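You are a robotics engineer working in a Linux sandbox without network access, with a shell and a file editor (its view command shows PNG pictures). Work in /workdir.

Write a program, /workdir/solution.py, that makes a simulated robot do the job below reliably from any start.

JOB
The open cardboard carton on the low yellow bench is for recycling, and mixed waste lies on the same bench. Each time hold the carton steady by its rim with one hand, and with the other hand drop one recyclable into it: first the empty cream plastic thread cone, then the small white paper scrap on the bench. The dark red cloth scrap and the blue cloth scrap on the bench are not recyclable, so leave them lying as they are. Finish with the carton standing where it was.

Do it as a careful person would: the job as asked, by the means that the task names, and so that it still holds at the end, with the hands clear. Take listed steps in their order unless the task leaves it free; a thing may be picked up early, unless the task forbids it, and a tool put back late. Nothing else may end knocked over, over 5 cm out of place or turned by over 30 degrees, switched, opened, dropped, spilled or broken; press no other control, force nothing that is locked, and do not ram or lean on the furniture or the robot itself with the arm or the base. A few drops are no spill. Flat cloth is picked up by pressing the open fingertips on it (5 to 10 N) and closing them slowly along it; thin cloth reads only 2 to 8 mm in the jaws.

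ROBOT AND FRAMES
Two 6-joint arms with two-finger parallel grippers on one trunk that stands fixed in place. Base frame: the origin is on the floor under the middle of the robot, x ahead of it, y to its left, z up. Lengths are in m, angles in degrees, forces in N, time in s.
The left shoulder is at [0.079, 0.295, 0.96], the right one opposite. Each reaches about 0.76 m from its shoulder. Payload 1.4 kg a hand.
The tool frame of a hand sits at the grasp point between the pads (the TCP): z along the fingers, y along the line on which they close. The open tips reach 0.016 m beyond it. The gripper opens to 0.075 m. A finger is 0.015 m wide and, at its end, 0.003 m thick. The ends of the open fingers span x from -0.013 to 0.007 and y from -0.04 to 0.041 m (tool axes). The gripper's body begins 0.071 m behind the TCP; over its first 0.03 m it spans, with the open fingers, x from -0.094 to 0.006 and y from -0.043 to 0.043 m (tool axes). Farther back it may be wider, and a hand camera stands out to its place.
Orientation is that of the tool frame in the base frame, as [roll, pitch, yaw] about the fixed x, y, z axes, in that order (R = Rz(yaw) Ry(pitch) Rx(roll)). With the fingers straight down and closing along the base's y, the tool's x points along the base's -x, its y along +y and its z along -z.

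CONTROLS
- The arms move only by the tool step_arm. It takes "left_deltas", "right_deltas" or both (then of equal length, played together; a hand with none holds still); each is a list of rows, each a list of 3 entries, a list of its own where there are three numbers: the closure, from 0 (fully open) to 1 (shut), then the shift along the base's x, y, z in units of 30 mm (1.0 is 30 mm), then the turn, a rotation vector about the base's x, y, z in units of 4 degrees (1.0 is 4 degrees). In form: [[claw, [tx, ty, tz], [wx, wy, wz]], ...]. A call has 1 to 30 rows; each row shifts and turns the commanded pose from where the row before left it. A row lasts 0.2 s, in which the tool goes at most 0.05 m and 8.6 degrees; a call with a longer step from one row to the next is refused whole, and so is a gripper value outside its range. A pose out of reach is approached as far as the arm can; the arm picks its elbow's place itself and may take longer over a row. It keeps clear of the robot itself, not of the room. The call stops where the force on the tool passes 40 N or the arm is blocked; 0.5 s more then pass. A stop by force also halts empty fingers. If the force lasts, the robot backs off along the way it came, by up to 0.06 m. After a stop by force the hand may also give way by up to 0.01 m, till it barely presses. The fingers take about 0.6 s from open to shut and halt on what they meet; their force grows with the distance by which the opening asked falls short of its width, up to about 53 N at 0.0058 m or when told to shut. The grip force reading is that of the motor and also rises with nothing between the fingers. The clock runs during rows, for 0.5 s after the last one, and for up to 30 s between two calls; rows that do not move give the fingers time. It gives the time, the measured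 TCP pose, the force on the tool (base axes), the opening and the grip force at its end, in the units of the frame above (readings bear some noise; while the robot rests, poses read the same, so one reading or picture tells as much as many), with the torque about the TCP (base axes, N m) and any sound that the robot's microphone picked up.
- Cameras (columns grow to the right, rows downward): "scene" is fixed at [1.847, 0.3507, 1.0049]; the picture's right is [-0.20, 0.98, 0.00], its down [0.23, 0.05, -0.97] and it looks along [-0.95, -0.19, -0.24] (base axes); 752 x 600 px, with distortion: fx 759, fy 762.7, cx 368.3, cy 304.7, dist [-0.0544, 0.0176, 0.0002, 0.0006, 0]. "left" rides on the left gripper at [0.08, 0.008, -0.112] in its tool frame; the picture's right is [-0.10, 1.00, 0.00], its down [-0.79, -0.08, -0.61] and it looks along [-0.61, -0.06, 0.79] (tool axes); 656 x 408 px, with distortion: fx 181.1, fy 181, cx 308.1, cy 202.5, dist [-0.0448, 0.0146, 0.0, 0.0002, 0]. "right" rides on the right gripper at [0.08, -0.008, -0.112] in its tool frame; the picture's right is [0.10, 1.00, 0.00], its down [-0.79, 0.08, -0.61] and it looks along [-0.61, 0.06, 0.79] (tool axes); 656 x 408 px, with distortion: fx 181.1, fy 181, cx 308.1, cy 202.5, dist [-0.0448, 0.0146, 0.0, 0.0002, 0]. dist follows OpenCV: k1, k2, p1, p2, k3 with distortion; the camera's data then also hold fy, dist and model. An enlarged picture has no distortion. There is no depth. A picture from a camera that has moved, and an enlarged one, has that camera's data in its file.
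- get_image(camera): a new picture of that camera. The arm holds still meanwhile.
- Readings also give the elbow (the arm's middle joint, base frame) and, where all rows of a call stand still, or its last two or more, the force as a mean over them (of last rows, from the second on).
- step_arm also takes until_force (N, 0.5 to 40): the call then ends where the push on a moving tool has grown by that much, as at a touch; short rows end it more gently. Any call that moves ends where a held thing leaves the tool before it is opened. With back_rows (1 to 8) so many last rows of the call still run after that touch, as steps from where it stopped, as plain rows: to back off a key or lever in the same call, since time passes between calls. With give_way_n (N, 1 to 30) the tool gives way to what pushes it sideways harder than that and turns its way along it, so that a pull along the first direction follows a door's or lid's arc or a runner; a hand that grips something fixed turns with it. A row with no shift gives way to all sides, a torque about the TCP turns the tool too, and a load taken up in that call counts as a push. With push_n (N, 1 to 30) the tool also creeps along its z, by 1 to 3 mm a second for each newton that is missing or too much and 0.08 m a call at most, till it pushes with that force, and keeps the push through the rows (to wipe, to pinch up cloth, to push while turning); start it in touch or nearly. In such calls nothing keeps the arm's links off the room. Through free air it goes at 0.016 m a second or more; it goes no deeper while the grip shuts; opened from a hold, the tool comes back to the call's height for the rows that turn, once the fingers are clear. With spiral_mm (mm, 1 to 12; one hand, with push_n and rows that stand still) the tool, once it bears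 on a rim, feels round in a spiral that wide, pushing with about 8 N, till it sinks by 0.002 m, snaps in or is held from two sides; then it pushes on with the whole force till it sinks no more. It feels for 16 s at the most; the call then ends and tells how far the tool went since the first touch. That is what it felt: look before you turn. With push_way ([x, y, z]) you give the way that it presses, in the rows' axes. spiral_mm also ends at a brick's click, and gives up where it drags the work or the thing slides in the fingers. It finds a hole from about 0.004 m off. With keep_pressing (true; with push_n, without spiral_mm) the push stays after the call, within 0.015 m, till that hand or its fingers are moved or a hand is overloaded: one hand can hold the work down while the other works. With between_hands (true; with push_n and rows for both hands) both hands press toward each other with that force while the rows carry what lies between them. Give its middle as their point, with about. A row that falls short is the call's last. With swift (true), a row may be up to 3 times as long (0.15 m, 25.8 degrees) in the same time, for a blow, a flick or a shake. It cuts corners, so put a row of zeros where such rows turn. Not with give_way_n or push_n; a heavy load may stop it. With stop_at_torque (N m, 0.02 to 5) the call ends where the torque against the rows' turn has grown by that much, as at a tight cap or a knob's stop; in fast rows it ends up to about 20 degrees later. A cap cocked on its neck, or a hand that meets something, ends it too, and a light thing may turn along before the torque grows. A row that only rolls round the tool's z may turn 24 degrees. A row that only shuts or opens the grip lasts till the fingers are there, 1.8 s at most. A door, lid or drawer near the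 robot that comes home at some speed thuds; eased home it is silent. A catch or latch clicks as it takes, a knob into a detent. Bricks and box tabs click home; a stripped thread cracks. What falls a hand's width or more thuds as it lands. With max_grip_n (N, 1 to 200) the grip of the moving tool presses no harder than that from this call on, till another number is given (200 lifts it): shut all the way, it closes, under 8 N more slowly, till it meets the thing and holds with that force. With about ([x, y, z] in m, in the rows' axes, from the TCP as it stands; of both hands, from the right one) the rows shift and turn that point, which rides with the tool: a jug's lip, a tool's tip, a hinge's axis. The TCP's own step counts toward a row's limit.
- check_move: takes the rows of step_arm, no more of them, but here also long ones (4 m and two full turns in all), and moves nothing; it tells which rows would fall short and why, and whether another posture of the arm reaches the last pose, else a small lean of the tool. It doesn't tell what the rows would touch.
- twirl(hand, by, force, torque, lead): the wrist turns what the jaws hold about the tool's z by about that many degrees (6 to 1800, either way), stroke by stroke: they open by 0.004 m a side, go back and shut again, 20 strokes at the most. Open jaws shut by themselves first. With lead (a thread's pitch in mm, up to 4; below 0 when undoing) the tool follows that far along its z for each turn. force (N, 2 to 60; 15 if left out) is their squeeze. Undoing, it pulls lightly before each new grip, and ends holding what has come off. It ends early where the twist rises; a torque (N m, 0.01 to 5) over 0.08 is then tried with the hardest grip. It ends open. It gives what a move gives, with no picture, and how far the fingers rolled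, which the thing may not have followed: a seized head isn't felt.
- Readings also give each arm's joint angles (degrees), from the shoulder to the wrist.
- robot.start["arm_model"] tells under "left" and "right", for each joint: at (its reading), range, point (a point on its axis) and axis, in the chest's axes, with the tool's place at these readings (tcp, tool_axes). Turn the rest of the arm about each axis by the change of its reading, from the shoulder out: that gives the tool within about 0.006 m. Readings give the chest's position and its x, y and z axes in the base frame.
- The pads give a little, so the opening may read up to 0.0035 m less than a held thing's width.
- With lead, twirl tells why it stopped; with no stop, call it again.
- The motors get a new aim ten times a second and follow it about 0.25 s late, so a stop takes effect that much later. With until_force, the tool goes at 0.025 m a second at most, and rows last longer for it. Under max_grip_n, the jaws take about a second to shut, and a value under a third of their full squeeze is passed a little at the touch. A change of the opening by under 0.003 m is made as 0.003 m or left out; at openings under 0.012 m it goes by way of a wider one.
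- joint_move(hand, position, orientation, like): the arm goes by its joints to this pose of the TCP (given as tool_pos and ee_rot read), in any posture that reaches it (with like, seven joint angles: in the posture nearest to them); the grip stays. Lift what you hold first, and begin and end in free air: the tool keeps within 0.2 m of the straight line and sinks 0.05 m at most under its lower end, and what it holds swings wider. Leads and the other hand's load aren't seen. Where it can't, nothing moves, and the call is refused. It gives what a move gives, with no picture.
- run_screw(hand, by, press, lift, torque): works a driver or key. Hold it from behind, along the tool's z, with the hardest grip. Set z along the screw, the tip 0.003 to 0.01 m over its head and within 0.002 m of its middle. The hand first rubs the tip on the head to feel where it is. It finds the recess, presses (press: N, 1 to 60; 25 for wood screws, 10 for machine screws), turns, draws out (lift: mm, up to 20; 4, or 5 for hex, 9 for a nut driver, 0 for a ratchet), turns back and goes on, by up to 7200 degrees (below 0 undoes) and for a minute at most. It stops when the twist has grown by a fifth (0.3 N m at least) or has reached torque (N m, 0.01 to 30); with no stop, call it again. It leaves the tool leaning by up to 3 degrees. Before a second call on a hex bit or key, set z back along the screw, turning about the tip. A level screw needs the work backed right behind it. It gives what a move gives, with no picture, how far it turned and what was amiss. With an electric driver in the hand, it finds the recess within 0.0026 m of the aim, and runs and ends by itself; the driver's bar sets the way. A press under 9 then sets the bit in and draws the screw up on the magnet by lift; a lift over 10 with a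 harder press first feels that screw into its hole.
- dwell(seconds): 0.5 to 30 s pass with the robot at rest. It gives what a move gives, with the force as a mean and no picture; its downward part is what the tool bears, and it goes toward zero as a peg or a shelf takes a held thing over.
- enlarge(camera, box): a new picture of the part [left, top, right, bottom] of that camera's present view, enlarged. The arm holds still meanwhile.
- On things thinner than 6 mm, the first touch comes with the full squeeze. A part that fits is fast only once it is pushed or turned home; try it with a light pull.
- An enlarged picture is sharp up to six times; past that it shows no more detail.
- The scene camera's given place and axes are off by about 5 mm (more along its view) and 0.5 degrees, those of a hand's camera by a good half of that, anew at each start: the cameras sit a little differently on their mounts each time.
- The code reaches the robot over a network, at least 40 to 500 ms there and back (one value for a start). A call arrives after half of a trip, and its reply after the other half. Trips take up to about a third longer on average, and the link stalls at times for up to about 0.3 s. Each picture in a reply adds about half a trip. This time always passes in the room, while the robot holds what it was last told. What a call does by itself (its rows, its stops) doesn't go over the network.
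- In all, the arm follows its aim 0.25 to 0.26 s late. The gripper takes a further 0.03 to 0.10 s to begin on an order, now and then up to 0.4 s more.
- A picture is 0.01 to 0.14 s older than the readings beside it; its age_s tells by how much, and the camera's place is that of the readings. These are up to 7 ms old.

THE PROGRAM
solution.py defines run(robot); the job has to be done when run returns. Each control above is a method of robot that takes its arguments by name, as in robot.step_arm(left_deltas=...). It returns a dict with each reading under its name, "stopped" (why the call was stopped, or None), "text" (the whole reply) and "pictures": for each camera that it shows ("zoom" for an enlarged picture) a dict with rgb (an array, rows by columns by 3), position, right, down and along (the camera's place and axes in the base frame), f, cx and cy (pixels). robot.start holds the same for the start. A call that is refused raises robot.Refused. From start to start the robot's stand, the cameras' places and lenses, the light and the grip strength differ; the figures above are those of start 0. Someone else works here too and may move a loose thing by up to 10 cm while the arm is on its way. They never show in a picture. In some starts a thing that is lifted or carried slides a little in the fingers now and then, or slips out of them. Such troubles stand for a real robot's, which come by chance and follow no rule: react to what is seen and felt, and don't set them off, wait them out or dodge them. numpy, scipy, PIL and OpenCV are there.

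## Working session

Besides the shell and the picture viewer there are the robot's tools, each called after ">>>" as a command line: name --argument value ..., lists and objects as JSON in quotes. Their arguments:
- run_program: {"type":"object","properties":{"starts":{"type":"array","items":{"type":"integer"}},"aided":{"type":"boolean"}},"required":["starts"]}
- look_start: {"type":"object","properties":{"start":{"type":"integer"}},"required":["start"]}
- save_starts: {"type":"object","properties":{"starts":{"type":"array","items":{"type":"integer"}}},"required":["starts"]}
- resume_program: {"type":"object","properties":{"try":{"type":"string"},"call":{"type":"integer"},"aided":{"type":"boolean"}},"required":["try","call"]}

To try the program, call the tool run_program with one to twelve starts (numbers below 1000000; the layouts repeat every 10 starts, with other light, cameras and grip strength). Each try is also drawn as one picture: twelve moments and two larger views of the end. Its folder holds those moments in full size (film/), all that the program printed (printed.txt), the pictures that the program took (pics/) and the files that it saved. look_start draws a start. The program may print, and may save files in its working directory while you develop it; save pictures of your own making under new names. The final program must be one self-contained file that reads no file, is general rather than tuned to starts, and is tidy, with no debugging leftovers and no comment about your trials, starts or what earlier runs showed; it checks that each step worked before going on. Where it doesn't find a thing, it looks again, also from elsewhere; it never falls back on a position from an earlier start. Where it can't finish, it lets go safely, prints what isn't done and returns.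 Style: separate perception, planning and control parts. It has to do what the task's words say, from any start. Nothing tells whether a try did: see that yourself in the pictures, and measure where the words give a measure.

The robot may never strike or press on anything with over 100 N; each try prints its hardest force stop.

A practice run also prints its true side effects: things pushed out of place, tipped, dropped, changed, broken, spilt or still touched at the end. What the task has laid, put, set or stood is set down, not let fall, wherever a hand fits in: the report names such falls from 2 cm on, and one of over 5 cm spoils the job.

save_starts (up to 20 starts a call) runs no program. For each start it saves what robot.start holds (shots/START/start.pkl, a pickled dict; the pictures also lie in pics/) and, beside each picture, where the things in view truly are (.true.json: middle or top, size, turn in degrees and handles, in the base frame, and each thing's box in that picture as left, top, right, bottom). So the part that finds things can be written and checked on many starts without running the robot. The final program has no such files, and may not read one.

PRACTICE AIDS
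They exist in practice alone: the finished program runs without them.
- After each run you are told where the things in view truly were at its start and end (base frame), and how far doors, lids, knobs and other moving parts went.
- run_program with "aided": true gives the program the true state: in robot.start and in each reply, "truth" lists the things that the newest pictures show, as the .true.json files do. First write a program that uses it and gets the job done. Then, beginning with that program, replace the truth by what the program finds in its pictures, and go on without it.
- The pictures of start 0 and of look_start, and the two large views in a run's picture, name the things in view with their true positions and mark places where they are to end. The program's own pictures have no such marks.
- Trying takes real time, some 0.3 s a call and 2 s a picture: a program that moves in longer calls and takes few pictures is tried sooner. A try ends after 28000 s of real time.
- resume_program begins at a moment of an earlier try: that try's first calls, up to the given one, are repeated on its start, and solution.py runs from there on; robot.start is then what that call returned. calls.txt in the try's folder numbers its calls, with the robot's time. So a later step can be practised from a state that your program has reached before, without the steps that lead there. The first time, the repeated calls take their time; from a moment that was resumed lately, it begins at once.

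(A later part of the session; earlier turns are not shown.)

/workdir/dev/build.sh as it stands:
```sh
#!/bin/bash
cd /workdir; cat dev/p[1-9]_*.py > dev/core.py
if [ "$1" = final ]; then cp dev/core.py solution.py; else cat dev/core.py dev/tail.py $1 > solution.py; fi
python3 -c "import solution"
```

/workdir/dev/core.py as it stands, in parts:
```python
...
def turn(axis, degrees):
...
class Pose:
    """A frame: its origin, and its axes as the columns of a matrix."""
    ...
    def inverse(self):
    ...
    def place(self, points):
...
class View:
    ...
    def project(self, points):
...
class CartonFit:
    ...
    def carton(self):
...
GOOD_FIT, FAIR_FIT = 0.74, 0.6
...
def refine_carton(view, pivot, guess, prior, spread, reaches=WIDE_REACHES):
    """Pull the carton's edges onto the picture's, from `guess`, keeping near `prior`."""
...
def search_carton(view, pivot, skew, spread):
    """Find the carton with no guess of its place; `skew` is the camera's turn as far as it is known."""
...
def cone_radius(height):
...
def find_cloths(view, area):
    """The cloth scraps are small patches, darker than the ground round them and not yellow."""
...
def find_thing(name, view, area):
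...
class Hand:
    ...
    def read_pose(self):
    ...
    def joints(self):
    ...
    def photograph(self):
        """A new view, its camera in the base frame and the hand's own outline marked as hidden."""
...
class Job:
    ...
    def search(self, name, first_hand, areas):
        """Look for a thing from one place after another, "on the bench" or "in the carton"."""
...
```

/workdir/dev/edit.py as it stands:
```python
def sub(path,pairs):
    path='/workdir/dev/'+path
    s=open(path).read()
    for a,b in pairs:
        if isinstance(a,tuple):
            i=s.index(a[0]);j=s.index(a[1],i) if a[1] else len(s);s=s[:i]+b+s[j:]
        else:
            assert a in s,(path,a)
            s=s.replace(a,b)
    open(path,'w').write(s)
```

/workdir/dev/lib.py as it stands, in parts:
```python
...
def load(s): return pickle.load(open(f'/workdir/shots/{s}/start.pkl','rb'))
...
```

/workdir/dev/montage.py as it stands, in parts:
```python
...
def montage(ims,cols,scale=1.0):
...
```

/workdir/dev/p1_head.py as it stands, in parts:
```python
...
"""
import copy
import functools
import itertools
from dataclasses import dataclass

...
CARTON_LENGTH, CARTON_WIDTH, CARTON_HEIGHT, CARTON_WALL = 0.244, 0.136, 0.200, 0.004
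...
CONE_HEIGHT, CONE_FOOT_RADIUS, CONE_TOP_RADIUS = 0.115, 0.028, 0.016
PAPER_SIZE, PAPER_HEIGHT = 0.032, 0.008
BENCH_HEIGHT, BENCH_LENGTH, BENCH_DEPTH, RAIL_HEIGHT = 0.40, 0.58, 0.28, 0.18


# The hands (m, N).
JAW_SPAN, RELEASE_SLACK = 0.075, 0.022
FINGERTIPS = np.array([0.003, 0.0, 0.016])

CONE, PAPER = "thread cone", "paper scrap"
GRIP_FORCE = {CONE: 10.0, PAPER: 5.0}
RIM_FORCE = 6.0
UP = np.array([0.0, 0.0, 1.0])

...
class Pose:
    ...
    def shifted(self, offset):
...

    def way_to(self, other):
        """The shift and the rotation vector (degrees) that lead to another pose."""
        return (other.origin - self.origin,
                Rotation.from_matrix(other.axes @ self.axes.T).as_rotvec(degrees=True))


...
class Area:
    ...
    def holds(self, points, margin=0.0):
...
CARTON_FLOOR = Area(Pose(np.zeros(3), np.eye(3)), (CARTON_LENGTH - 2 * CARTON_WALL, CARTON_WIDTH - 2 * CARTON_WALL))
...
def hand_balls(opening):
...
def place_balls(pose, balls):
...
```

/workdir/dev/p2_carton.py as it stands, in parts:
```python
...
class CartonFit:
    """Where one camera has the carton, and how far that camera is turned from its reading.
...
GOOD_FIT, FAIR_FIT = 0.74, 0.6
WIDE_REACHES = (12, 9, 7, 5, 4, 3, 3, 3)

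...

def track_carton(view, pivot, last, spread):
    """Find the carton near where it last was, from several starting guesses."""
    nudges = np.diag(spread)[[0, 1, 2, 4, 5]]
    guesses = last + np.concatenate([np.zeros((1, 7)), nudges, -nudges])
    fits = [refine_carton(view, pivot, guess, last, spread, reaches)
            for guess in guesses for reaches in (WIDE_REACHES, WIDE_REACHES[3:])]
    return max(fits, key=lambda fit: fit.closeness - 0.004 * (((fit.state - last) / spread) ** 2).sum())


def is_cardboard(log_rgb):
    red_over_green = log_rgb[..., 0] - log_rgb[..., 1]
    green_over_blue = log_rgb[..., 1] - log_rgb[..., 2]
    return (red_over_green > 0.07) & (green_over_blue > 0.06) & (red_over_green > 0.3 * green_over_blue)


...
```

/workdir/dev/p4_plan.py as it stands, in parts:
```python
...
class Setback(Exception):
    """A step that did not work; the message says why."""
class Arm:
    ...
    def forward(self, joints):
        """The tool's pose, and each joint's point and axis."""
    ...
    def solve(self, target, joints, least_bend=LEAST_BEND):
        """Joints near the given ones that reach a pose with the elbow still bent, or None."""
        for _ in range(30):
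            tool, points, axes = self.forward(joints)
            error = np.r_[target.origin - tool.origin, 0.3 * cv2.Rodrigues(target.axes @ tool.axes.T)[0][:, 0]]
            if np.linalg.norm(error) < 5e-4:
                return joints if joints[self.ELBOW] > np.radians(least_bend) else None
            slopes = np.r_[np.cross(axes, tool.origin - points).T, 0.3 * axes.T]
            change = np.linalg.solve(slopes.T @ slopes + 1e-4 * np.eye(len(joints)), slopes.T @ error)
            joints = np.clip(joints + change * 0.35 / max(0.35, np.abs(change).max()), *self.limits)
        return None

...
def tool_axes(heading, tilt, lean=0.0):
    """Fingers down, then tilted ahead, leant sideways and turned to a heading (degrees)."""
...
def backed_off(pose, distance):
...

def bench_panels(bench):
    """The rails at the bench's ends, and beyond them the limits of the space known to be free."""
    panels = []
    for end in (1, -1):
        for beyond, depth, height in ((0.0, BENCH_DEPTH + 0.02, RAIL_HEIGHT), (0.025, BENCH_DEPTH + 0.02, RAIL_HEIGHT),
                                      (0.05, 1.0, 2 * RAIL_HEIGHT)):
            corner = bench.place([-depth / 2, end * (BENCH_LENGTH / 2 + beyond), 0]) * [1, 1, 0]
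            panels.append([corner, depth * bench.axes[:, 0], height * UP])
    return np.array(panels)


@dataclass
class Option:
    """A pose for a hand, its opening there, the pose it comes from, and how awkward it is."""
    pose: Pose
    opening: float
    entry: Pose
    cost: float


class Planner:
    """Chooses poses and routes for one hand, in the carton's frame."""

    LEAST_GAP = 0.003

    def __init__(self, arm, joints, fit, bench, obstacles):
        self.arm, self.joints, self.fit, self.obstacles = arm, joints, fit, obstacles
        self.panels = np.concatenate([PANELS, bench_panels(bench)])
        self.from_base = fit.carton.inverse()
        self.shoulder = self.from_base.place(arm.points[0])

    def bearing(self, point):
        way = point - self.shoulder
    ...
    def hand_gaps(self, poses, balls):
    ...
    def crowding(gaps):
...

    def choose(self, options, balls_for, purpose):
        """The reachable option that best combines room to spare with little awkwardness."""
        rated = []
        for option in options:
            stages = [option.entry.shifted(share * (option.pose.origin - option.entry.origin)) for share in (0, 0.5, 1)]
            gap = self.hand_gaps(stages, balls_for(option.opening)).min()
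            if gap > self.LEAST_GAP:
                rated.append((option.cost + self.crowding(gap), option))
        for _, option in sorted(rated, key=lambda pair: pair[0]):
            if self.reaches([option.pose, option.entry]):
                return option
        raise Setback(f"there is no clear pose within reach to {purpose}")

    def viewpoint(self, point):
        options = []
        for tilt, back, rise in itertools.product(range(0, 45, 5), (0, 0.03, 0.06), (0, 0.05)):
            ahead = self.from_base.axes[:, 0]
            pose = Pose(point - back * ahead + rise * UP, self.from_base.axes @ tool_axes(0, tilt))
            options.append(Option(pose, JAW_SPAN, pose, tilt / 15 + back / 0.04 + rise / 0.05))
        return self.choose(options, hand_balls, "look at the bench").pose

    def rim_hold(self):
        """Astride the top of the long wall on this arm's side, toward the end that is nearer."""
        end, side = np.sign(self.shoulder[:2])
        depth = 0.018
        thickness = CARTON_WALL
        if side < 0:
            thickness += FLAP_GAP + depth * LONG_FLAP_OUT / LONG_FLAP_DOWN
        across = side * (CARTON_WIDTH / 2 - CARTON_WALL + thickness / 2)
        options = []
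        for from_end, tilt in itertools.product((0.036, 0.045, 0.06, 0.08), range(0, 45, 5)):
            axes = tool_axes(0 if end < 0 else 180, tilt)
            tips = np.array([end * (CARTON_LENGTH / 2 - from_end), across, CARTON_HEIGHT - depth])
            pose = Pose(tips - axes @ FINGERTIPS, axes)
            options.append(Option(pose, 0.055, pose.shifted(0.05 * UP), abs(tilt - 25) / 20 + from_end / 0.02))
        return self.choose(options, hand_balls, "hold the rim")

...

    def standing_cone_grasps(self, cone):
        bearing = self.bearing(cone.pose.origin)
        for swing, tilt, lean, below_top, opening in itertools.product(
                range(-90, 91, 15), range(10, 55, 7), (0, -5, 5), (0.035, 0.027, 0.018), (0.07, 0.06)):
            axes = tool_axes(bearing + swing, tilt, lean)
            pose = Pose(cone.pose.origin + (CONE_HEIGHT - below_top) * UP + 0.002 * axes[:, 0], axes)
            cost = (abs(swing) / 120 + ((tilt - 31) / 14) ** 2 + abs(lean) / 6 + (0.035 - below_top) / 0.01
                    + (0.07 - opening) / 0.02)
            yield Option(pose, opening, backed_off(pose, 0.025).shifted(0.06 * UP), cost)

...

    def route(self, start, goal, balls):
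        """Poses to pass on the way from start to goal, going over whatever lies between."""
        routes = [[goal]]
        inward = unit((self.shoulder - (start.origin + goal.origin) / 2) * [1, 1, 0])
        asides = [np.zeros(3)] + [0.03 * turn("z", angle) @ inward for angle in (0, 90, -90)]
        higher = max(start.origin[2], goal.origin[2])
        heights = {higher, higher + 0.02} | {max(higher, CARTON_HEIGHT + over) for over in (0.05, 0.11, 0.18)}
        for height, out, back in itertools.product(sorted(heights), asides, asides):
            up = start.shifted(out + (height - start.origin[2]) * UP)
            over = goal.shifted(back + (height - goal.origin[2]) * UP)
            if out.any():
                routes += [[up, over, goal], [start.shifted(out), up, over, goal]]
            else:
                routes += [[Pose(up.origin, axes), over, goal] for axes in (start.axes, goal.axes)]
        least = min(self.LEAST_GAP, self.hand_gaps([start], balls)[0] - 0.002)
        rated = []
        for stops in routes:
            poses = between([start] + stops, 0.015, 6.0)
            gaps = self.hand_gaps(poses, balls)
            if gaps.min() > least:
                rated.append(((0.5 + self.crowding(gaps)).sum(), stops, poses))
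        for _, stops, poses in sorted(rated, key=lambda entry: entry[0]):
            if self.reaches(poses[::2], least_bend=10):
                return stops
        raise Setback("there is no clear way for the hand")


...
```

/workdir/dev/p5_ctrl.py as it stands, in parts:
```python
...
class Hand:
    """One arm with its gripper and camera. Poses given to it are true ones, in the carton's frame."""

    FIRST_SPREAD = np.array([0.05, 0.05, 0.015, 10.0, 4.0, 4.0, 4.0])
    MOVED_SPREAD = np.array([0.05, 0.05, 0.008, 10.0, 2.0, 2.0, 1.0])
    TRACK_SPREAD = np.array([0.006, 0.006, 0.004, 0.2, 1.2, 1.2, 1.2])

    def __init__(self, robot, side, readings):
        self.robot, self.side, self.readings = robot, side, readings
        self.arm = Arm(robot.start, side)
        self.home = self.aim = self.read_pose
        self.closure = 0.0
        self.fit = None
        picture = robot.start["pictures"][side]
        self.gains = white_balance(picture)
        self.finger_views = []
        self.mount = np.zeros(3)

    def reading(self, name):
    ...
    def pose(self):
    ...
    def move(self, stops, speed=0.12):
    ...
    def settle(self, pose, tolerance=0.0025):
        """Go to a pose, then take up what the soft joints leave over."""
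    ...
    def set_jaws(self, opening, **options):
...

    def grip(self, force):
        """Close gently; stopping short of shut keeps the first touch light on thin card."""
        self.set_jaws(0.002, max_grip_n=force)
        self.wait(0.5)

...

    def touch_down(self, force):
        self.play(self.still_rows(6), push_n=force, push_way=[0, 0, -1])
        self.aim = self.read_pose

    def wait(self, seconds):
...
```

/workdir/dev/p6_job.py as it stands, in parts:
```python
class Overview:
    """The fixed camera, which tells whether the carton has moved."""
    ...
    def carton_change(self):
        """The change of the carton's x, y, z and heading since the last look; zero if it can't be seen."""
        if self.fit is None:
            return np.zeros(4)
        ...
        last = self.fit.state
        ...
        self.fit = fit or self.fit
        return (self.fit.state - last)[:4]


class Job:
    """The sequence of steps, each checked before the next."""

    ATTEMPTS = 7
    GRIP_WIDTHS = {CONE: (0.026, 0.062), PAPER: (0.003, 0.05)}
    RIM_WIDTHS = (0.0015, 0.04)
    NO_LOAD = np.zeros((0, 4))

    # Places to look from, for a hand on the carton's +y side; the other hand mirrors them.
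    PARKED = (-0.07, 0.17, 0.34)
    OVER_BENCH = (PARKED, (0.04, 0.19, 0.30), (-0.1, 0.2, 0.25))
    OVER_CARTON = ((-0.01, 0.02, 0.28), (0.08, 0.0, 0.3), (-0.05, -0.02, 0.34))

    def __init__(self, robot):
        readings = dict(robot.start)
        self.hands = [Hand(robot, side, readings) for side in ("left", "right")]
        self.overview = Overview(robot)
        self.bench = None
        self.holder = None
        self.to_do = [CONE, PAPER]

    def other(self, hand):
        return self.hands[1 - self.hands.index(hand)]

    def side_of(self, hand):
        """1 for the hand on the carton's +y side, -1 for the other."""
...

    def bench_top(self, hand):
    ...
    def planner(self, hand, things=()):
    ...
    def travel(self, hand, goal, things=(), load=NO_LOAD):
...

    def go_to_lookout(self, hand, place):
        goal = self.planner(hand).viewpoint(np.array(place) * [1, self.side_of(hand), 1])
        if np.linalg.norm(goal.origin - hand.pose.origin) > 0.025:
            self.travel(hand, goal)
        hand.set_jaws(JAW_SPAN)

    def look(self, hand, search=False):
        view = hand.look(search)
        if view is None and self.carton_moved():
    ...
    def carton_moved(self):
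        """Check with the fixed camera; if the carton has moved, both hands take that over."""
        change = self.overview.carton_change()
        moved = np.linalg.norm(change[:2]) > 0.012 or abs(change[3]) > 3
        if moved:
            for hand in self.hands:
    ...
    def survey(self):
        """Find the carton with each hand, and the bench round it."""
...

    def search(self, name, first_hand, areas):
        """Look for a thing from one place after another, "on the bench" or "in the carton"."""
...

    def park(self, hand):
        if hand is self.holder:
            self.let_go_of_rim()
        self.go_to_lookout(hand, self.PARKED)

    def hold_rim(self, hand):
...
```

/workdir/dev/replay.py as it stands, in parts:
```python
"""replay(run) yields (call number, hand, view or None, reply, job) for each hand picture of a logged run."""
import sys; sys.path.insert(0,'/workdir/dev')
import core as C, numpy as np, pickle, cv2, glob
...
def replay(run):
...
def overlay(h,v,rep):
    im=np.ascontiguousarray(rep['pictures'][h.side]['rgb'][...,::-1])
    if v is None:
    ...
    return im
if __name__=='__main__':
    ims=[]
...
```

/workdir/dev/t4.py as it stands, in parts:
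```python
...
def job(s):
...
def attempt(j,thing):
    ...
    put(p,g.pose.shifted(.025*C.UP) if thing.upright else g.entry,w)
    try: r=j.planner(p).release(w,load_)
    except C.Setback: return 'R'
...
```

View /workdir/view/a.png

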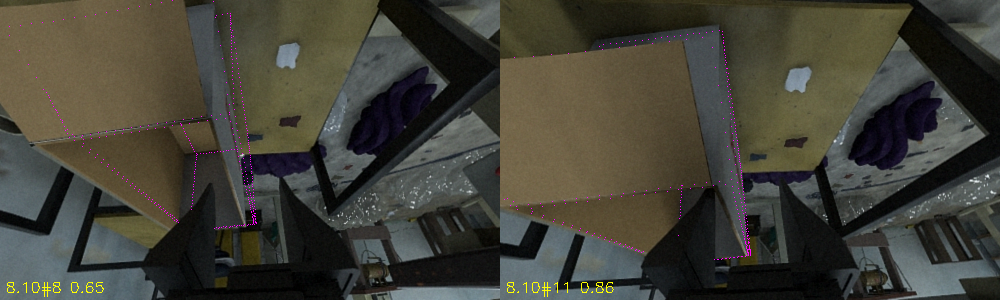

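```bash
cd /workdir; grep -E "^look.*q0\.([0-7]|8[0-3])" runs/00[578]*/trace.txt | sed 's/runs.//; s/.trace.txt//; s/  */ /g' | cut -c1-150
cat > dev/t5.py <<'EOF'
import sys; sys.path.insert(0,'/workdir/dev')
from replay import *
run,ns=sys.argv[1].split(':');ns=list(map(int,ns.split(',')))
rng=np.random.default_rng(0)
last={}
for n,h,v,rep,j in replay(run):
    if n in ns:
        view=h.photograph();pv=h.read_pose.origin
        sp=np.array([.015,.015,.01,.3,3,3,3])
        fits=[C.refine_carton(view,pv,h.fit.state+rng.normal(size=7)*sp*.7,h.fit.state,sp) for _ in range(60)]
        fits.sort(key=lambda f:-f.closeness)
        print(n,'mount',h.mount,'now',h.fit.state,round(h.fit.quality,2),round(h.fit.closeness,2))
        for f in fits[:16:5]: print('   ',f.state,round(f.quality,2),round(f.closeness,2))
        f=C.search_carton(view,pv,h.fit.state[4:],h.MOVED_SPREAD); print('  global',f and (f.state,f.quality))
    if n>=max(ns): break
EOF
python3 dev/t5.py 8.10:8,11
```

```text
007_start3:look #8 left [0.4383, 0.0587, 0.4097] [5.9 3.3 5.3 1.2] q0.69 at [-83 74 244] h2 t24 l3.2 (0.4s)
008_start1:look #41 left [0.5416, 0.0672, 0.4004] [ 6.3 1.7 1. -1.6] q0.82 at [-71 167 334] h-6 t-1 l-0.2 (0.5s)
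008_start10:look #8 left [0.4417, 0.0635, 0.3988] [ 5.8 3.3 5.9 -1.2] q0.65 at [-86 69 254] h-1 t25 l1.1 (0.3s)
008_start10:look #11 left [0.436, 0.0633, 0.4061] [ 5.8 4.9 5.4 -1.4] q0.69 at [-84 66 194] h-0 t26 l1.9 (0.3s)
008_start10:look #58 left [0.4379, 0.0838, 0.4029] [ 6.8 3.4 5.1 -0. ] q0.71 at [-70 154 76] h5 t16 l-0.0 (0.3s)
008_start11:look #1 left [0.5499, 0.073, 0.4031] [ 7.9 1.4 1.1 -0.3] q0.82 at [-111 219 503] h-9 t-1 l1.8 (0.8s)
008_start11:look #8 left [0.5366, 0.0675, 0.4059] [ 6. 3.8 1.2 -0.3] q0.79 at [-74 72 249] h2 t25 l2.2 (0.3s)
008_start11:look #39 left [0.5417, 0.0677, 0.3998] [ 6.1 1.9 1.3 -2.1] q0.79 at [-74 164 336] h-6 t-1 l-0.2 (0.5s)
008_start13:look #8 left [0.4435, 0.0559, 0.4015] [5.3 3.2 4.5 0.7] q0.80 at [-86 72 244] h1 t24 l2.7 (0.3s)
008_start5:look #1 left [0.4894, 0.0654, 0.3974] [ 8.1 2.6 2.7 -0.3] q0.82 at [-45 142 460] h-9 t-2 l3.0 (1.1s)
008_start9:look #56 left [0.5457, 0.0694, 0.4005] [ 6.7 -1. -2.3 2.6] q0.83 at [-81 162 78] h-6 t15 l0.3 (0.3s)
8 mount [ 0.002  0.004 -0.004] now [ 0.441  0.064  0.399  5.759  3.555  5.792 -1.3  ] 0.65 0.49
    [ 0.434  0.049  0.411  5.76   4.679  4.604 -0.095] 0.94 0.79
    [ 0.429  0.049  0.412  5.762  4.636  5.089 -0.087] 0.9 0.74
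    [0.438 0.059 0.406 5.735 6.576 5.891 1.69 ] 0.8 0.57
    [0.438 0.059 0.406 5.735 6.371 5.808 1.688] 0.78 0.55
  global None
11 mount [ 0.002  0.004 -0.004] now [0.438 0.058 0.406 5.708 6.899 5.486 1.226] 0.86 0.62
    [0.437 0.048 0.41  5.727 4.676 3.741 0.052] 0.93 0.8
    [ 0.437  0.048  0.41   5.728  4.676  4.793 -0.192] 0.94 0.77
    [0.427 0.049 0.413 5.725 4.574 2.268 0.709] 0.87 0.67
    [ 0.43   0.063  0.407  5.725  9.471  3.505 -0.251] 0.84 0.63
  global None
```

```bash
cd /workdir; cat > /tmp/e.py <<'EOF'
import sys; sys.path.insert(0,'/workdir/dev')
from edit import sub
sub('p2_carton.py',[
(('def track_carton','def is_cardboard'),
'''def track_carton(view, pivot, last, spread):
    """Find the carton near where it last was: from scattered guesses, then from closer ones round the best."""
    scatter = np.random.default_rng(0)
    fits = [refine_carton(view, pivot, last, last, spread, reaches) for reaches in (WIDE_REACHES, NARROW_REACHES)]
    best = CartonFit(last)
    for count, width, reaches in ((40, 1.2, WIDE_REACHES), (12, 0.6, WIDE_REACHES), (12, 0.3, NARROW_REACHES)):
        guesses = best.state + width * spread * scatter.normal(size=(count, len(last)))
        fits += [refine_carton(view, pivot, guess, last, spread, reaches) for guess in guesses]
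        best = max(fits, key=lambda fit: fit.closeness - 0.004 * (((fit.state - last) / spread) ** 2).sum())
    return best


'''),
('WIDE_REACHES = (12, 9, 7, 5, 4, 3, 3, 3)','WIDE_REACHES, NARROW_REACHES = (12, 9, 7, 5, 4, 3, 3, 3), (5, 4, 3, 3, 3)'),
])
sub('p5_ctrl.py',[('[0.006, 0.006, 0.004, 0.2, 1.2, 1.2, 1.2]','[0.008, 0.008, 0.006, 0.2, 1.5, 1.5, 1.5]')])
EOF
python3 /tmp/e.py; dev/build.sh
cat > dev/t6.py <<'EOF'
import sys; sys.path.insert(0,'/workdir/dev')
from replay import *
import re
cv2.setNumThreads(1)
def one(d):
    m=re.search(r'(\d+)_start(\d+)',d);out=[]
    for n,h,v,rep,j in replay(f'{m[1]}.{m[2]}'):
        t=[o for o in rep.get('truth',[]) if 'carton' in o['name']]
        c=np.r_[t[0]['centre'][:2],.4]+[.0233,.0366,0] if t else np.full(3,np.nan)
        out.append((d[5:],n,h.side,v is not None,h.fit.state.copy(),h.fit.quality,h.fit.closeness,c,h.pose.origin,h.read_pose.axes[:,2]))
    return out
if __name__=='__main__':
    import multiprocessing as mp
    res=sum(mp.Pool(2).map(one,sys.argv[1:],1),[]);pickle.dump(res,open('/tmp/looks.pkl','wb'))
    q=np.array([r[5] for r in res]);print(len(q),np.percentile(q,[0,2,5,20,50]))
    for r in res:
        if r[5]<.86 or not r[3]: print(r[0],r[1],r[2],r[3],((r[4][:3]-r[7])*1000).round(),r[4][3:].round(1),round(r[5],2),round(r[6],2),(r[8]*1000).round())
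EOF
export OMP_NUM_THREADS=1 OPENBLAS_NUM_THREADS=1; time python3 dev/t6.py runs/00[578]*
```

```text
169 [0.83  0.852 0.874 0.914 0.947]
007_start0 39 left True [-5. -4.  1.] [ 5.8  3.2  5.5 -0.5] 0.86 0.73 [-70. 161. 338.]
008_start1 41 left True [-4.  4.  1.] [ 6.3  1.7  1.  -1.6] 0.83 0.72 [-71. 166. 334.]
008_start11 39 left True [-4.  2.  0.] [ 6.1  1.9  1.4 -2.1] 0.85 0.71 [-74. 164. 336.]
008_start12 39 left True [-5.  2. -2.] [ 5.9 -2.1  0.6 -1.4] 0.85 0.72 [-71. 165. 339.]
008_start6 37 left True [-4.  1.  1.] [6.1 3.9 2.2 1.5] 0.84 0.73 [-73. 164. 338.]
real	2m25.104s
user	4m23.668s
sys	0m1.622s
```

```bash
cd /workdir; cat > /tmp/r.py <<'EOF'
import sys; sys.path.insert(0,'/workdir/dev')
from replay import *
ims=[]
def box(im,v,B,lo,hi,col):
    import itertools
    c=np.array(list(itertools.product(*zip(lo,hi))))
    for a,b in itertools.combinations(c,2):
        if (a!=b).sum()==1:
            q=v.project(B.place(np.linspace(a,b,20)));cv2.polylines(im,[np.round((q+.5)*2-.5).astype(np.int32)],False,col,1)
for n,h,v,rep,j in replay('8.14'):
    if n==4 or (h.side=='left' and h.pose.origin[2]>.32):
        im=cv2.resize(np.ascontiguousarray((255*(rep['pictures'][h.side]['rgb'][...,::-1]/255)**.6).astype(np.uint8)),None,fx=2,fy=2,interpolation=cv2.INTER_CUBIC)
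        B=C.Pose(np.array([.5453,.0646,.4]),C.turn('z',6)).inverse()@C.Pose(np.array([.545,.035,.4]),np.eye(3))
        box(im,v,B,(-.14,-.29,0),(.14,.29,0),(0,255,0))
        for s in (1,-1): box(im,v,B,(-.15,s*.29,.18),(.15,s*.315,.18),(255,0,255))
        ims.append(im[:560,180:820] if n==4 else im[:560,440:1080])
    if len(ims)==2: break
cv2.imwrite('view/a.png',montage(ims,2))
EOF
python3 /tmp/r.py; python3 -c "
import json;print([o for o in json.load(open('/workdir/shots/0/pics/000_scene.true.json'))['things'] if 'bench' in o['name']])
import pickle;l=pickle.load(open('/workdir/runs/008_start14/log.pkl','rb'));print([o for r in l for o in r[2].get('truth',[]) if 'bench' in o['name']][:1])"
```

```text
[]
[{'name': 'bundle bench', 'centre': [0.545, 0.035, 0.29], 'size': [0.62, 0.29, 0.58], 'yaw': -90.0, 'tilt': 0, 'foot_top_z': [0.0, 0.58]}]
```

View /workdir/view/a.png

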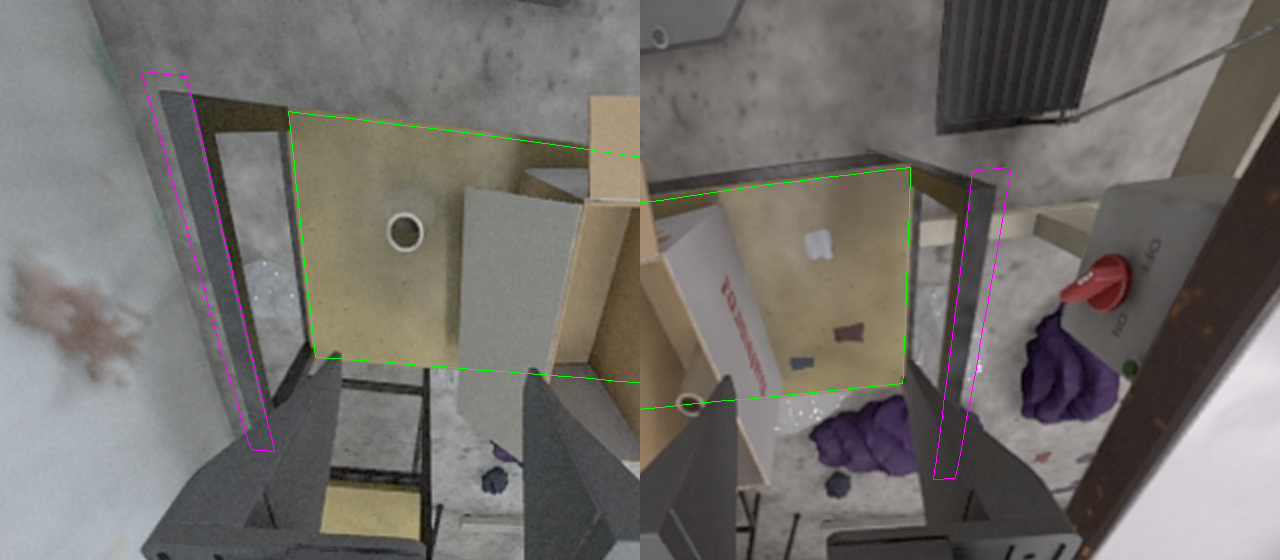

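```bash
cd /workdir; cat > /tmp/e.py <<'EOF'
import sys; sys.path.insert(0,'/workdir/dev')
from edit import sub
sub('p1_head.py',[('''BENCH_HEIGHT, BENCH_LENGTH, BENCH_DEPTH, RAIL_HEIGHT = 0.40, 0.58, 0.28, 0.18

''','''BENCH_HEIGHT, BENCH_LENGTH, BENCH_DEPTH = 0.40, 0.58, 0.28
RAIL_HEIGHT, RAIL_TUBE = 0.18, 0.025
''')])
sub('p4_plan.py',[
(('def bench_panels','@dataclass\nclass Option'),
'''def bench_panels(bench):
    """The posts and bars of the rails at the bench's ends, and beyond them the limits of free space."""
    near = -BENCH_DEPTH / 2 - 0.01
    frame = [(near, -2 * near, RAIL_HEIGHT - RAIL_TUBE, RAIL_TUBE),
             (near, RAIL_TUBE + 0.01, 0, RAIL_HEIGHT), (-near, -RAIL_TUBE - 0.01, 0, RAIL_HEIGHT)]
    sheets = [(beyond, *part) for beyond in (0, RAIL_TUBE) for part in frame] + [(0.05, -0.5, 1.0, 0, 2 * RAIL_HEIGHT)]
    return np.array([[bench.place([x, end * (BENCH_LENGTH / 2 + beyond), 0]) * [1, 1, 0] + z * UP,
                      depth * bench.axes[:, 0], height * UP]
                     for end in (1, -1) for beyond, x, depth, z, height in sheets])


'''),
('''        for _ in range(30):
            tool, points, axes = self.forward(joints)
            error = np.r_[target.origin - tool.origin, 0.3 * cv2.Rodrigues(target.axes @ tool.axes.T)[0][:, 0]]
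            if np.linalg.norm(error) < 5e-4:
                return joints if joints[self.ELBOW] > np.radians(least_bend) else None
''','''        for _ in range(20):
            tool, points, axes = self.forward(joints)
            error = np.r_[target.origin - tool.origin, 0.3 * cv2.Rodrigues(target.axes @ tool.axes.T)[0][:, 0]]
            if np.linalg.norm(error) < 5e-4:
                return joints if joints[self.ELBOW] > np.radians(least_bend) else None
'''),
(('    def standing_cone_grasps','    def route'),
'''    def swing(self, heading, point):
        """How far a heading is from the way in which the arm points at that place."""
        return abs((heading - self.bearing(point) + 180) % 360 - 180)

    def standing_cone_grasps(self, cone):
        bearing = self.bearing(cone.pose.origin)
        for swing, tilt, lean, below_top, opening in itertools.product(
                range(-90, 91, 15), range(10, 62, 7), (0, -5, 5, -12, 12), (0.035, 0.027, 0.018), (0.07, 0.06, 0.052)):
            axes = tool_axes(bearing + swing, tilt, lean)
            pose = Pose(cone.pose.origin + (CONE_HEIGHT - below_top) * UP + 0.002 * axes[:, 0], axes)
            play = opening - 2 * cone_radius(CONE_HEIGHT - below_top - FINGERTIPS[2])
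            cost = (abs(swing) / 120 + ((tilt - 31) / 14) ** 2 + abs(lean) / 6 + (0.035 - below_top) / 0.01
                    + 0.025 / play)
            yield Option(pose, opening, backed_off(pose, 0.025).shifted(0.06 * UP), cost)

    def lying_cone_grasps(self, cone):
        along = np.degrees(np.arctan2(*cone.pose.axes[1::-1, 2]))
        for flip, askew, tilt, lean, (share, opening) in itertools.product(
                (0, 180), (0, -12, 12, -25, 25), range(-50, 51, 10), range(-30, 31, 10),
                ((0.5, 0.075), (0.5, 0.065), (0.35, 0.07), (0.7, 0.06))):
            heading = along + flip + askew
            axes = tool_axes(heading, tilt, lean)
            pose = Pose(cone.pose.place([0, 0, share * CONE_HEIGHT]) + 0.003 * axes[:, 0], axes)
            lowest = pose.place([FINGERTIPS + [0, side * opening / 2, 0] for side in (1, -1)])[:, 2].min()
            pose = pose.shifted(max(0, 0.006 - lowest) * UP)
            cost = (self.swing(heading, pose.origin) / 90 + (askew / 12) ** 2 + abs(tilt) / 50 + (lean / 15) ** 2
                    + abs(share - 0.5) / 0.2 + (0.075 - opening) / 0.02)
            yield Option(pose, opening, backed_off(pose, 0.07), cost)

    def paper_grasps(self, paper):
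        square = np.degrees(np.arctan2(*paper.pose.axes[1::-1, 0]))
        for askew, tilt, lean, opening in itertools.product(
                range(0, 360, 10), range(-45, 60, 6), (0, -5, 5), (0.06, 0.05)):
            axes = tool_axes(square + askew, tilt, lean)
            pose = Pose(paper.pose.origin - axes @ FINGERTIPS, axes)
            cost = (self.swing(square + askew, pose.origin) / 120 + abs((askew + 45) % 90 - 45) / 40
                    + abs(tilt - 15) / 30 + abs(lean) / 3 + (0.06 - opening) / 0.015)
            yield Option(pose, opening, backed_off(pose, 0.06), cost)

    def release(self, opening, load, contents):
        """Over a free part of the carton's floor, with the load (balls in the tool frame) as far in as it goes."""
        options = []
        for x, y, swing, tilt, height in itertools.product(
                np.arange(-0.06, 0.09, 0.02), np.arange(-0.03, 0.04, 0.015), range(-50, 51, 25), range(7, 65, 8),
                (-0.02, 0.0, 0.025, 0.05, 0.08)):
            point = np.array([x, y, CARTON_HEIGHT + height])
            pose = Pose(point, tool_axes(self.bearing(point) + swing, tilt))
            carried = pose.place(load[:, :3])
            middle, lowest = carried.mean(0), (carried[:, 2] - load[:, 3]).min()
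            if not CARTON_FLOOR.holds(middle, -0.035) or lowest > CARTON_HEIGHT + 0.03:
                continue
            well_in = lowest < CARTON_HEIGHT - 0.005 and CARTON_FLOOR.holds(carried, -0.012 - load[:, 3:]).all()
            over_others = sum(np.exp(-(np.linalg.norm((thing.middle - middle)[:2]) / 0.035) ** 2) for thing in contents)
            cost = height / 0.06 + abs(y) / 0.06 + abs(x) / 0.2 + abs(swing) / 100 + 3 * over_others + 3 * (not well_in)
            options.append(Option(pose, opening, pose.shifted((CARTON_HEIGHT + 0.03 - lowest) * UP), cost))
        balls = np.concatenate([hand_balls(min(opening + RELEASE_SLACK, JAW_SPAN)), load])
        return self.choose(options, lambda _: balls, "let go over the carton")

'''),
(('    def choose','    def viewpoint'),
'''    def ranked(self, options, balls_for):
        """The options that are clear of everything, from the best mix of ease and room to spare on."""
        balls_for = functools.cache(balls_for)
        waiting = []
        for number, option in enumerate(sorted(options, key=lambda option: option.cost)):
            while waiting and waiting[0][0] <= option.cost:
                yield heapq.heappop(waiting)[-1]
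            stages = [option.entry.shifted(share * (option.pose.origin - option.entry.origin)) for share in (0, 0.5, 1)]
            gap = self.hand_gaps(stages, balls_for(option.opening)).min()
            if gap > self.LEAST_GAP:
                heapq.heappush(waiting, (option.cost + self.crowding(gap), number, option))
        yield from (entry[-1] for entry in sorted(waiting))

    def choose(self, options, balls_for, purpose):
        for option in self.ranked(options, balls_for):
            if self.reaches([option.pose, option.entry]):
                return option
        raise Setback(f"there is no clear pose within reach to {purpose}")

'''),
])
sub('p1_head.py',[('import functools\n','import functools\nimport heapq\n')])
sub('t4.py',[('release(w,load_)','release(w,load_,[])')])
EOF
python3 /tmp/e.py; dev/build.sh
python3 - <<'EOF'
import sys; sys.path.insert(0,'/workdir/dev')
from t4 import *
j=job(0)
for h in j.hands:
    print(np.degrees(h.arm.limits).round()); print(np.degrees(h.joints).round())
    t,P,A=h.arm.forward(h.joints); print(t.inverse().place(P)); print(A@t.axes)
    print(np.linalg.norm(np.diff(P,axis=0),axis=1))
    break
EOF
```

```text
[[-144.  -84.    6.  -84.    6. -114.]
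 [ 169.  114.  171.   84.  174.  114.]]
[ 16.  16. 107.  57.  90.  16.]
[[ 0.276  0.09  -0.028]
 [ 0.257  0.084 -0.069]
 [ 0.185  0.066 -0.323]
 [-0.044  0.    -0.24 ]
 [-0.082 -0.011 -0.166]
 [-0.044 -0.    -0.131]]
[[ 0.012 -0.002  1.   ]
 [-0.272  0.962  0.005]
 [-0.272  0.962  0.005]
 [-0.272  0.962  0.005]
 [-0.962 -0.272 -0.   ]
 [-0.     0.    -1.   ]]
[0.046 0.264 0.252 0.084 0.053]
```

```bash
cd /workdir; cat > /tmp/e.py <<'EOF'
import sys; sys.path.insert(0,'/workdir/dev')
from edit import sub
sub('p4_plan.py',[
('''            cost = (self.swing(heading, pose.origin) / 90 + (askew / 12) ** 2 + abs(tilt) / 50 + (lean / 15) ** 2
                    + abs(share - 0.5) / 0.2 + (0.075 - opening) / 0.02)
            yield Option(pose, opening, backed_off(pose, 0.07), cost)
''','''            swing = self.swing(heading, pose.origin)
            cost = (swing / 90 + (askew / 12) ** 2 + abs(tilt) / 50 + (lean / 15) ** 2 + abs(share - 0.5) / 0.2
                    + (0.075 - opening) / 0.02)
            if swing < self.WIDEST_SWING:
                yield Option(pose, opening, backed_off(pose, 0.07), cost)
'''),
('''            cost = (self.swing(square + askew, pose.origin) / 120 + abs((askew + 45) % 90 - 45) / 40
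                    + abs(tilt - 15) / 30 + abs(lean) / 3 + (0.06 - opening) / 0.015)
            yield Option(pose, opening, backed_off(pose, 0.06), cost)
''','''            swing = self.swing(square + askew, pose.origin)
            cost = (swing / 120 + abs((askew + 45) % 90 - 45) / 40 + abs(tilt - 15) / 30 + abs(lean) / 3
                    + (0.06 - opening) / 0.015)
            if swing < self.WIDEST_SWING:
                yield Option(pose, opening, backed_off(pose, 0.06), cost)
'''),
('    LEAST_GAP = 0.003\n','    LEAST_GAP, WIDEST_SWING = 0.003, 125\n'),
])
EOF
python3 /tmp/e.py; dev/build.sh; export OMP_NUM_THREADS=1 OPENBLAS_NUM_THREADS=1; cp -r dev /tmp/dev1; sed -i 's|/workdir/dev|/tmp/dev1|' /tmp/dev1/t4.py; (time python3 /tmp/dev1/t4.py cone paper 0 45 90 135 270) > /tmp/cov.txt 2>&1 &
cat runs/007_start0/calls.txt | sed -n '56,66p' | cut -c1-150
```

```text
56 97.2 s step_arm
57 97.5 s get_image
58 98.7 s step_arm
59 99.7 s step_arm
60 101.6 s step_arm
61 104.5 s step_arm
62 105.7 s dwell
63 107.2 s step_arm
64 112.2 s step_arm
65 114.3 s step_arm
66 115.6 s step_arm
```

```bash
cd /workdir; cat > /tmp/e.py <<'EOF'
import sys; sys.path.insert(0,'/workdir/dev')
from edit import sub
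sub('p4_plan.py',[
('''        for height, out, back in itertools.product(sorted(heights), asides, asides):
            up = start.shifted(out + (height - start.origin[2]) * UP)
''','''        for height, out, back in itertools.product(sorted(heights), asides + [-0.04 * start.axes[:, 2]], asides):
            up = start.shifted(out + (height - start.origin[2] - out[2]) * UP)
'''),
('''    entry: Pose
    cost: float
''','''    entry: Pose
    cost: float

    def shifted(self, offset):
        return Option(self.pose.shifted(offset), self.opening, self.entry.shifted(offset), self.cost)

    @property
    def halfway(self):
        return Pose((self.pose.origin + self.entry.origin) / 2, self.pose.axes)
'''),
('''            stages = [option.entry.shifted(share * (option.pose.origin - option.entry.origin)) for share in (0, 0.5, 1)]
            gap = self.hand_gaps(stages, balls_for(option.opening)).min()
''','''            gap = self.hand_gaps([option.entry, option.halfway, option.pose], balls_for(option.opening)).min()
'''),
('Option(pose, 0.055, pose.shifted(0.05 * UP), abs(tilt - 25) / 20 + from_end / 0.02)','Option(pose, RIM_OPENING, pose.shifted(0.05 * UP), abs(tilt - 25) / 20 + from_end / 0.02)'),
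])
sub('p1_head.py',[('JAW_SPAN, RELEASE_SLACK = 0.075, 0.022','JAW_SPAN, RIM_OPENING, RELEASE_SLACK = 0.075, 0.055, 0.022'),
('''CONE, PAPER = "thread cone", "paper scrap"
GRIP_FORCE = {CONE: 10.0, PAPER: 5.0}
RIM_FORCE = 6.0
''','''CONE, PAPER, RIM = "thread cone", "paper scrap", "carton's rim"
GRIP_FORCE = {CONE: 10.0, PAPER: 5.0, RIM: 6.0}
GRIP_WIDTHS = {CONE: (0.026, 0.064), PAPER: (0.004, 0.05), RIM: (0.0015, 0.04)}
''')])
sub('p5_ctrl.py',[
(('    def grip(self','    def touch_down'),'''    def grip(self, name):
        """Close gently; stopping short of shut keeps the first touch light on thin card."""
        self.set_jaws(0.002, max_grip_n=GRIP_FORCE[name])
        self.wait(0.5)

    def grips(self, name):
        thinnest, thickest = GRIP_WIDTHS[name]
        return thinnest < self.opening < thickest and self.reading("grip_force") > 1.2

    def check_grip(self, name):
        if not self.grips(name):
            raise Setback(f"the {name} is not in the {self.side} hand")

'''),
('''    def __init__(self, robot, side, readings):
''','''    def __init__(self, robot, side, readings):
        """`readings` is shared by both hands, and brought up to date by every call."""
'''),
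])
sub('p6_job.py',[
('''        return (self.fit.state - last)[:4]
''','''        return (self.fit.state - last)[:4]

    def carton_in_place(self):
        self.carton_change()
        return self.fit is None or not exceeds(self.fit.state - self.first.state, 0.025, 10)


def exceeds(change, distance, degrees):
    return np.linalg.norm(change[:2]) > distance or abs(change[3]) > degrees
'''),
(('class Job:','    def other'),'''class Job:
    """The sequence of steps, each checked before the next."""

    ATTEMPTS = 7
    NO_LOAD = np.zeros((0, 4))

    # Places to look from, for a hand on the carton's +y side; the other hand mirrors them.
    PARKED = (-0.07, 0.17, 0.34)
    OVER_BENCH = (PARKED, (-0.1, 0.2, 0.25), (0.06, 0.19, 0.30))
    OVER_CARTON = ((-0.01, 0.02, 0.28), (0.08, 0.0, 0.3), (-0.05, -0.02, 0.34))

    def __init__(self, robot):
        readings = dict(robot.start)
        self.hands = [Hand(robot, side, readings) for side in ("left", "right")]
        self.overview = Overview(robot)
        self.troubles = (Setback, robot.Refused)
        self.bench = None
        self.holder = None
        self.grasp, self.load = None, self.NO_LOAD
        self.contents = []
        self.to_do = [CONE, PAPER]

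'''),
('''        moved = np.linalg.norm(change[:2]) > 0.012 or abs(change[3]) > 3
''','''        moved = exceeds(change, 0.012, 3)
'''),
(('    def search(self',''),'''    def look_for(self, name, hand, place):
        """The thing as seen from one lookout, or None."""
        inside = place in self.OVER_CARTON
        if inside:
            self.park(self.other(hand))
        self.go_to_lookout(hand, place)
        view = self.look(hand, search=True)
        thing = view and find_thing(name, view, CARTON_FLOOR if inside else self.bench_top(hand))
        if inside:
            self.park(hand)
        return thing

    def search(self, name, first_hand, lookouts):
        """Look for a thing with each hand, taking turns between the given series of lookouts."""
        hands = (first_hand, self.other(first_hand))
        for place in itertools.chain(*zip(*lookouts)):
            for hand in hands[::-1] if place in self.OVER_CARTON else hands:
                with contextlib.suppress(*self.troubles):
                    thing = self.look_for(name, hand, place)
                    if thing:
                        return thing
        return None

    def sight_rim(self, hand, expected):
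        seen = self.look(hand, search=True) and hand.fit.quality >= GOOD_FIT
        if not seen or np.linalg.norm(hand.pose.origin - expected.origin) > 0.03:
            raise Setback("the carton's rim is not seen where it should be")

    def hold_rim(self, hand):
        if hand is self.holder and hand.grips(RIM):
            return
        self.park(self.holder or self.other(hand))
        for _ in range(3):
            hold = self.planner(hand).rim_hold()
            hand.set_jaws(hold.opening)
            self.travel(hand, hold.entry)
            if not self.carton_moved():
                break
        self.sight_rim(hand, hold.entry)
        self.holder = hand
        hand.move([hold.entry])
        hand.settle(hold.pose, 0.004)
        self.sight_rim(hand, hold.pose)
        hand.settle(hold.pose, 0.002)
        hand.grip(RIM)
        hand.check_grip(RIM)
        self.undo_push(hand)

    def undo_push(self, hand):
        """If the closing fingers have pushed the carton aside, take it back."""
        change = self.overview.carton_change()
        if 0.008 < np.linalg.norm(change[:2]) < RIM_OPENING / 2:
            hand.settle(hand.pose.shifted(-change[:3] @ hand.fit.carton.axes))
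            self.overview.carton_change()

    def let_go_of_rim(self):
        hand, self.holder = self.holder, None
        hand.set_jaws(RIM_OPENING)
        hand.move([hand.pose.shifted(0.06 * UP)], 0.06)

    def sight(self, hand, name):
        """The thing as the hand now sees it on the bench, and the cloths near it."""
        view = self.look(hand)
        thing = view and find_thing(name, view, self.bench_top(hand))
        if not thing:
            raise Setback(f"the {name} is no longer seen where it was")
        return thing, find_cloths(view, self.bench_top(hand))

    def reach_for(self, hand, thing):
        """Bring the open hand before the thing, following it if it is moved meanwhile."""
        cloths = []
        for _ in range(4):
            grasp = self.planner(hand, cloths).grasp(thing)
            hand.set_jaws(grasp.opening)
            self.travel(hand, grasp.entry, [thing])
            self.grasp = grasp
            seen, cloths = self.sight(hand, thing.name)
            shift = seen.middle - thing.middle
            grasp = grasp.shifted(shift)
            same_way = seen.pose.axes[:, 2] @ thing.pose.axes[:, 2] > 0.96
            clear = self.planner(hand, cloths).hand_gaps([grasp.pose], hand_balls(grasp.opening))[0] > 0
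            thing = seen
            if np.linalg.norm(shift) < 0.012 and same_way and clear:
                self.grasp = grasp
                hand.move([grasp.entry])
                return thing
        raise Setback(f"the {thing.name} does not stay in one place")

    def straddle_paper(self, hand, paper):
        """Set the open fingertips on the bench, one at each side of the paper."""
        hand.settle(self.grasp.pose.shifted(0.015 * UP), 0.005)
        seen, _ = self.sight(hand, PAPER)
        if np.linalg.norm(seen.middle - paper.middle) > 0.015:
            raise Setback("the paper scrap is not under the fingers")
        self.grasp = self.grasp.shifted(seen.middle - paper.middle)
        hand.settle(self.grasp.pose.shifted(0.007 * UP))
        hand.touch_down(3.0)
        return seen

    def pick_up(self, hand, thing):
        thing = self.reach_for(hand, thing)
        if thing.name == PAPER:
            thing = self.straddle_paper(hand, thing)
        else:
            hand.settle(self.grasp.pose)
        hand.grip(thing.name)
        hand.check_grip(thing.name)
        self.load = place_balls(hand.pose.inverse(), thing.balls)
        hand.move([self.grasp.halfway], 0.05)
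        hand.check_grip(thing.name)

    def drop_in(self, hand, name):
        release = self.planner(hand).release(hand.opening, self.load, self.contents)
        self.travel(hand, release.entry, load=self.load)
        hand.settle(release.pose, 0.006)
        hand.check_grip(name)
        self.holder.check_grip(RIM)
        hand.set_jaws(hand.opening + RELEASE_SLACK)
        hand.wait(1.5)
        hand.move([release.entry])

    def free_hand(self, hand, name):
        """After a setback: set down what the hand still holds, open it and draw it back."""
        hand.wait(1.5)
        if self.grasp is None:
            return
        if hand.grips(name):
            self.travel(hand, self.grasp.halfway, load=self.load)
            hand.settle(self.grasp.pose, 0.006)
        if hand.pose.origin[2] < self.grasp.entry.origin[2]:
            hand.set_jaws(self.grasp.opening)
            hand.move([self.grasp.entry], 0.06)

    def recycle(self, name):
        """Bring one thing into the carton, starting over until it is seen there."""
        picker = self.hands[name == CONE]
        lookouts, fell_in = [self.OVER_BENCH], False
        for attempt in itertools.count():
            thing = self.search(name, picker, lookouts)
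            if thing is None and fell_in:
                print(f"The {name} fell into the carton's mouth, but is not seen on its floor.")
                return
            if thing is None:
                raise Setback(f"the {name} is not found")
            if CARTON_FLOOR.holds(thing.middle):
                self.contents.append(thing)
                return
            if attempt == self.ATTEMPTS:
                raise Setback(f"the {name} could not be brought into the carton")
            picker = max(self.hands, key=lambda hand: self.side_of(hand) * thing.middle[1])
            self.grasp = None
            try:
                self.hold_rim(self.other(picker))
                self.pick_up(picker, thing)
                self.drop_in(picker, name)
            except self.troubles as trouble:
                print(f"Starting over with the {name}: {trouble}.")
                self.free_hand(picker, name)
            fell_in = CARTON_FLOOR.holds(picker.pose.origin, -0.015)
            lookouts = [self.OVER_CARTON, self.OVER_BENCH] if fell_in else [self.OVER_BENCH, self.OVER_CARTON]

    def withdraw(self):
        """Take both hands clear of the carton, letting go of its rim."""
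        for hand in sorted(self.hands, key=lambda hand: hand is self.holder):
            loaded = hand is not self.holder and any(map(hand.grips, self.to_do))
            try:
                if loaded:
                    raise Setback("it has found no place to set down what it holds")
                if self.bench is not None:
                    self.park(hand)
            except self.troubles as trouble:
                print(f"The {hand.side} hand is not drawn back: {trouble}.")

    def run(self):
        try:
            self.survey()
            while self.to_do:
                self.recycle(self.to_do[0])
                self.to_do.pop(0)
        except self.troubles as trouble:
            print(f"Stopped, because {trouble}. Not in the carton: the {' and the '.join(self.to_do)}.")
        self.withdraw()
        if not self.overview.carton_in_place():
            print("The carton does not stand where it was at the start.")


def run(robot):
    Job(robot).run()
'''),
('''    def go_to_lookout(self, hand, place):
''','''    def go_to_lookout(self, hand, place):
        if hand is self.holder:
            self.let_go_of_rim()
'''),
('''    def look(self, hand, search=False):
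''','''    def park(self, hand):
        self.go_to_lookout(hand, self.PARKED)

    def look(self, hand, search=False):
'''),
])
sub('p1_head.py',[('import copy\n','import contextlib\nimport copy\n')])
EOF
python3 /tmp/e.py; dev/build.sh; sleep 420; cat /tmp/cov.txt
```

```text
(no output)
```

```bash
cd /workdir; cat > /tmp/e.py <<'EOF'
import sys; sys.path.insert(0,'/workdir/dev')
from edit import sub
sub('p6_job.py',[
('''        if hand.pose.origin[2] < self.grasp.entry.origin[2]:
''','''        if self.grasp.pose.distance(hand.pose) < self.grasp.pose.distance(self.grasp.entry):
'''),
('np.linalg.norm(hand.pose.origin - expected.origin) > 0.03','hand.pose.distance(expected) > 0.03'),
('np.linalg.norm(goal.origin - hand.pose.origin) > 0.025','hand.pose.distance(goal) > 0.025'),
('''        cloths = []
        for _ in range(4):
''','''        cloths = []
        if not thing.upright:
            self.go_to_lookout(hand, (thing.middle[0], abs(thing.middle[1]), CARTON_HEIGHT))
            thing, cloths = self.sight(hand, thing.name)
        for _ in range(4):
'''),
])
sub('p1_head.py',[('''    def way_to(self''','''    def distance(self, other):
        return np.linalg.norm(other.origin - self.origin)

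    def way_to(self''')])
EOF
python3 /tmp/e.py; dev/build.sh; for i in $(seq 56); do [ -s /tmp/cov.txt ] && break; sleep 10; done; cat /tmp/cov.txt
```

```text
cone0     | cone4     | paper0    | paper4    | 00        | 04        | 450       | 454       | 900       | 904       | 1350      | 1354      | 2700      | 2704     
          |           |           |           |           |           |           |           |           |           |           |           |           |          
G........ | ......... |           |           | ......... | ......... | ........W | ......... | .......W. | ......... | ......... | ......... | ........W | .w......W
........W | ........G | G......   | G.......G | ......G.W | .......GG | .......GG | ....W...G | GGw..WWWW | Gwww..... | .....wwWG | .....w..G | GGw...W.W | Gww.....W
......GGG | .......GG | G......w  | GG....ww  | ......GGG | ......GGG | W....GGGG | ......GGG | Gww...wWG | Gwww.WWWG | .....w.WG | .......GG | GGwwwwwWW | .www.WWWG
G.....GGG | .......GG | G.....ww  | GG....W.  | ......GGG | ......GGG | .....GGGG | .....GGGG | GGGGwGwGG | G.GGGGGGG | ....w.wGG | ......GGG | GGwGGGGGG | ..wG.GGGG
......GGG | .......GG | GG....w.  | GG......  | ......GGG | .....GGGG | ....GGGGG | G..GGGGGG | GGGG.wwGG | GGGGGGGGG | ......wGG | .....GGGG | GGGGGwGGG | GGGGGGGGG
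.......GG | .......GG | GG......  | GG......  | ......GGG | GGGG.GGGG | ...G.GGGG | GGGGGGGGG | GGGG.WWGG | GGGGGGGGG | ......wGG | GGGGGGGGG | GGGGwWwGG | GGGGGGGGG
.......GG | ......GGG | GG.....G  | GGGGG.GG  | ......GGG | GGGGGGGGG | .w...WGGG | GGGGGGGGG | GGGGGGGGG | GGGGGGGGG | ww....GGG | GGGGGGGGG | GGGG.GGGG | GGGGGGGGG

real	13m15.863s
user	25m11.276s
sys	0m0.724s
```

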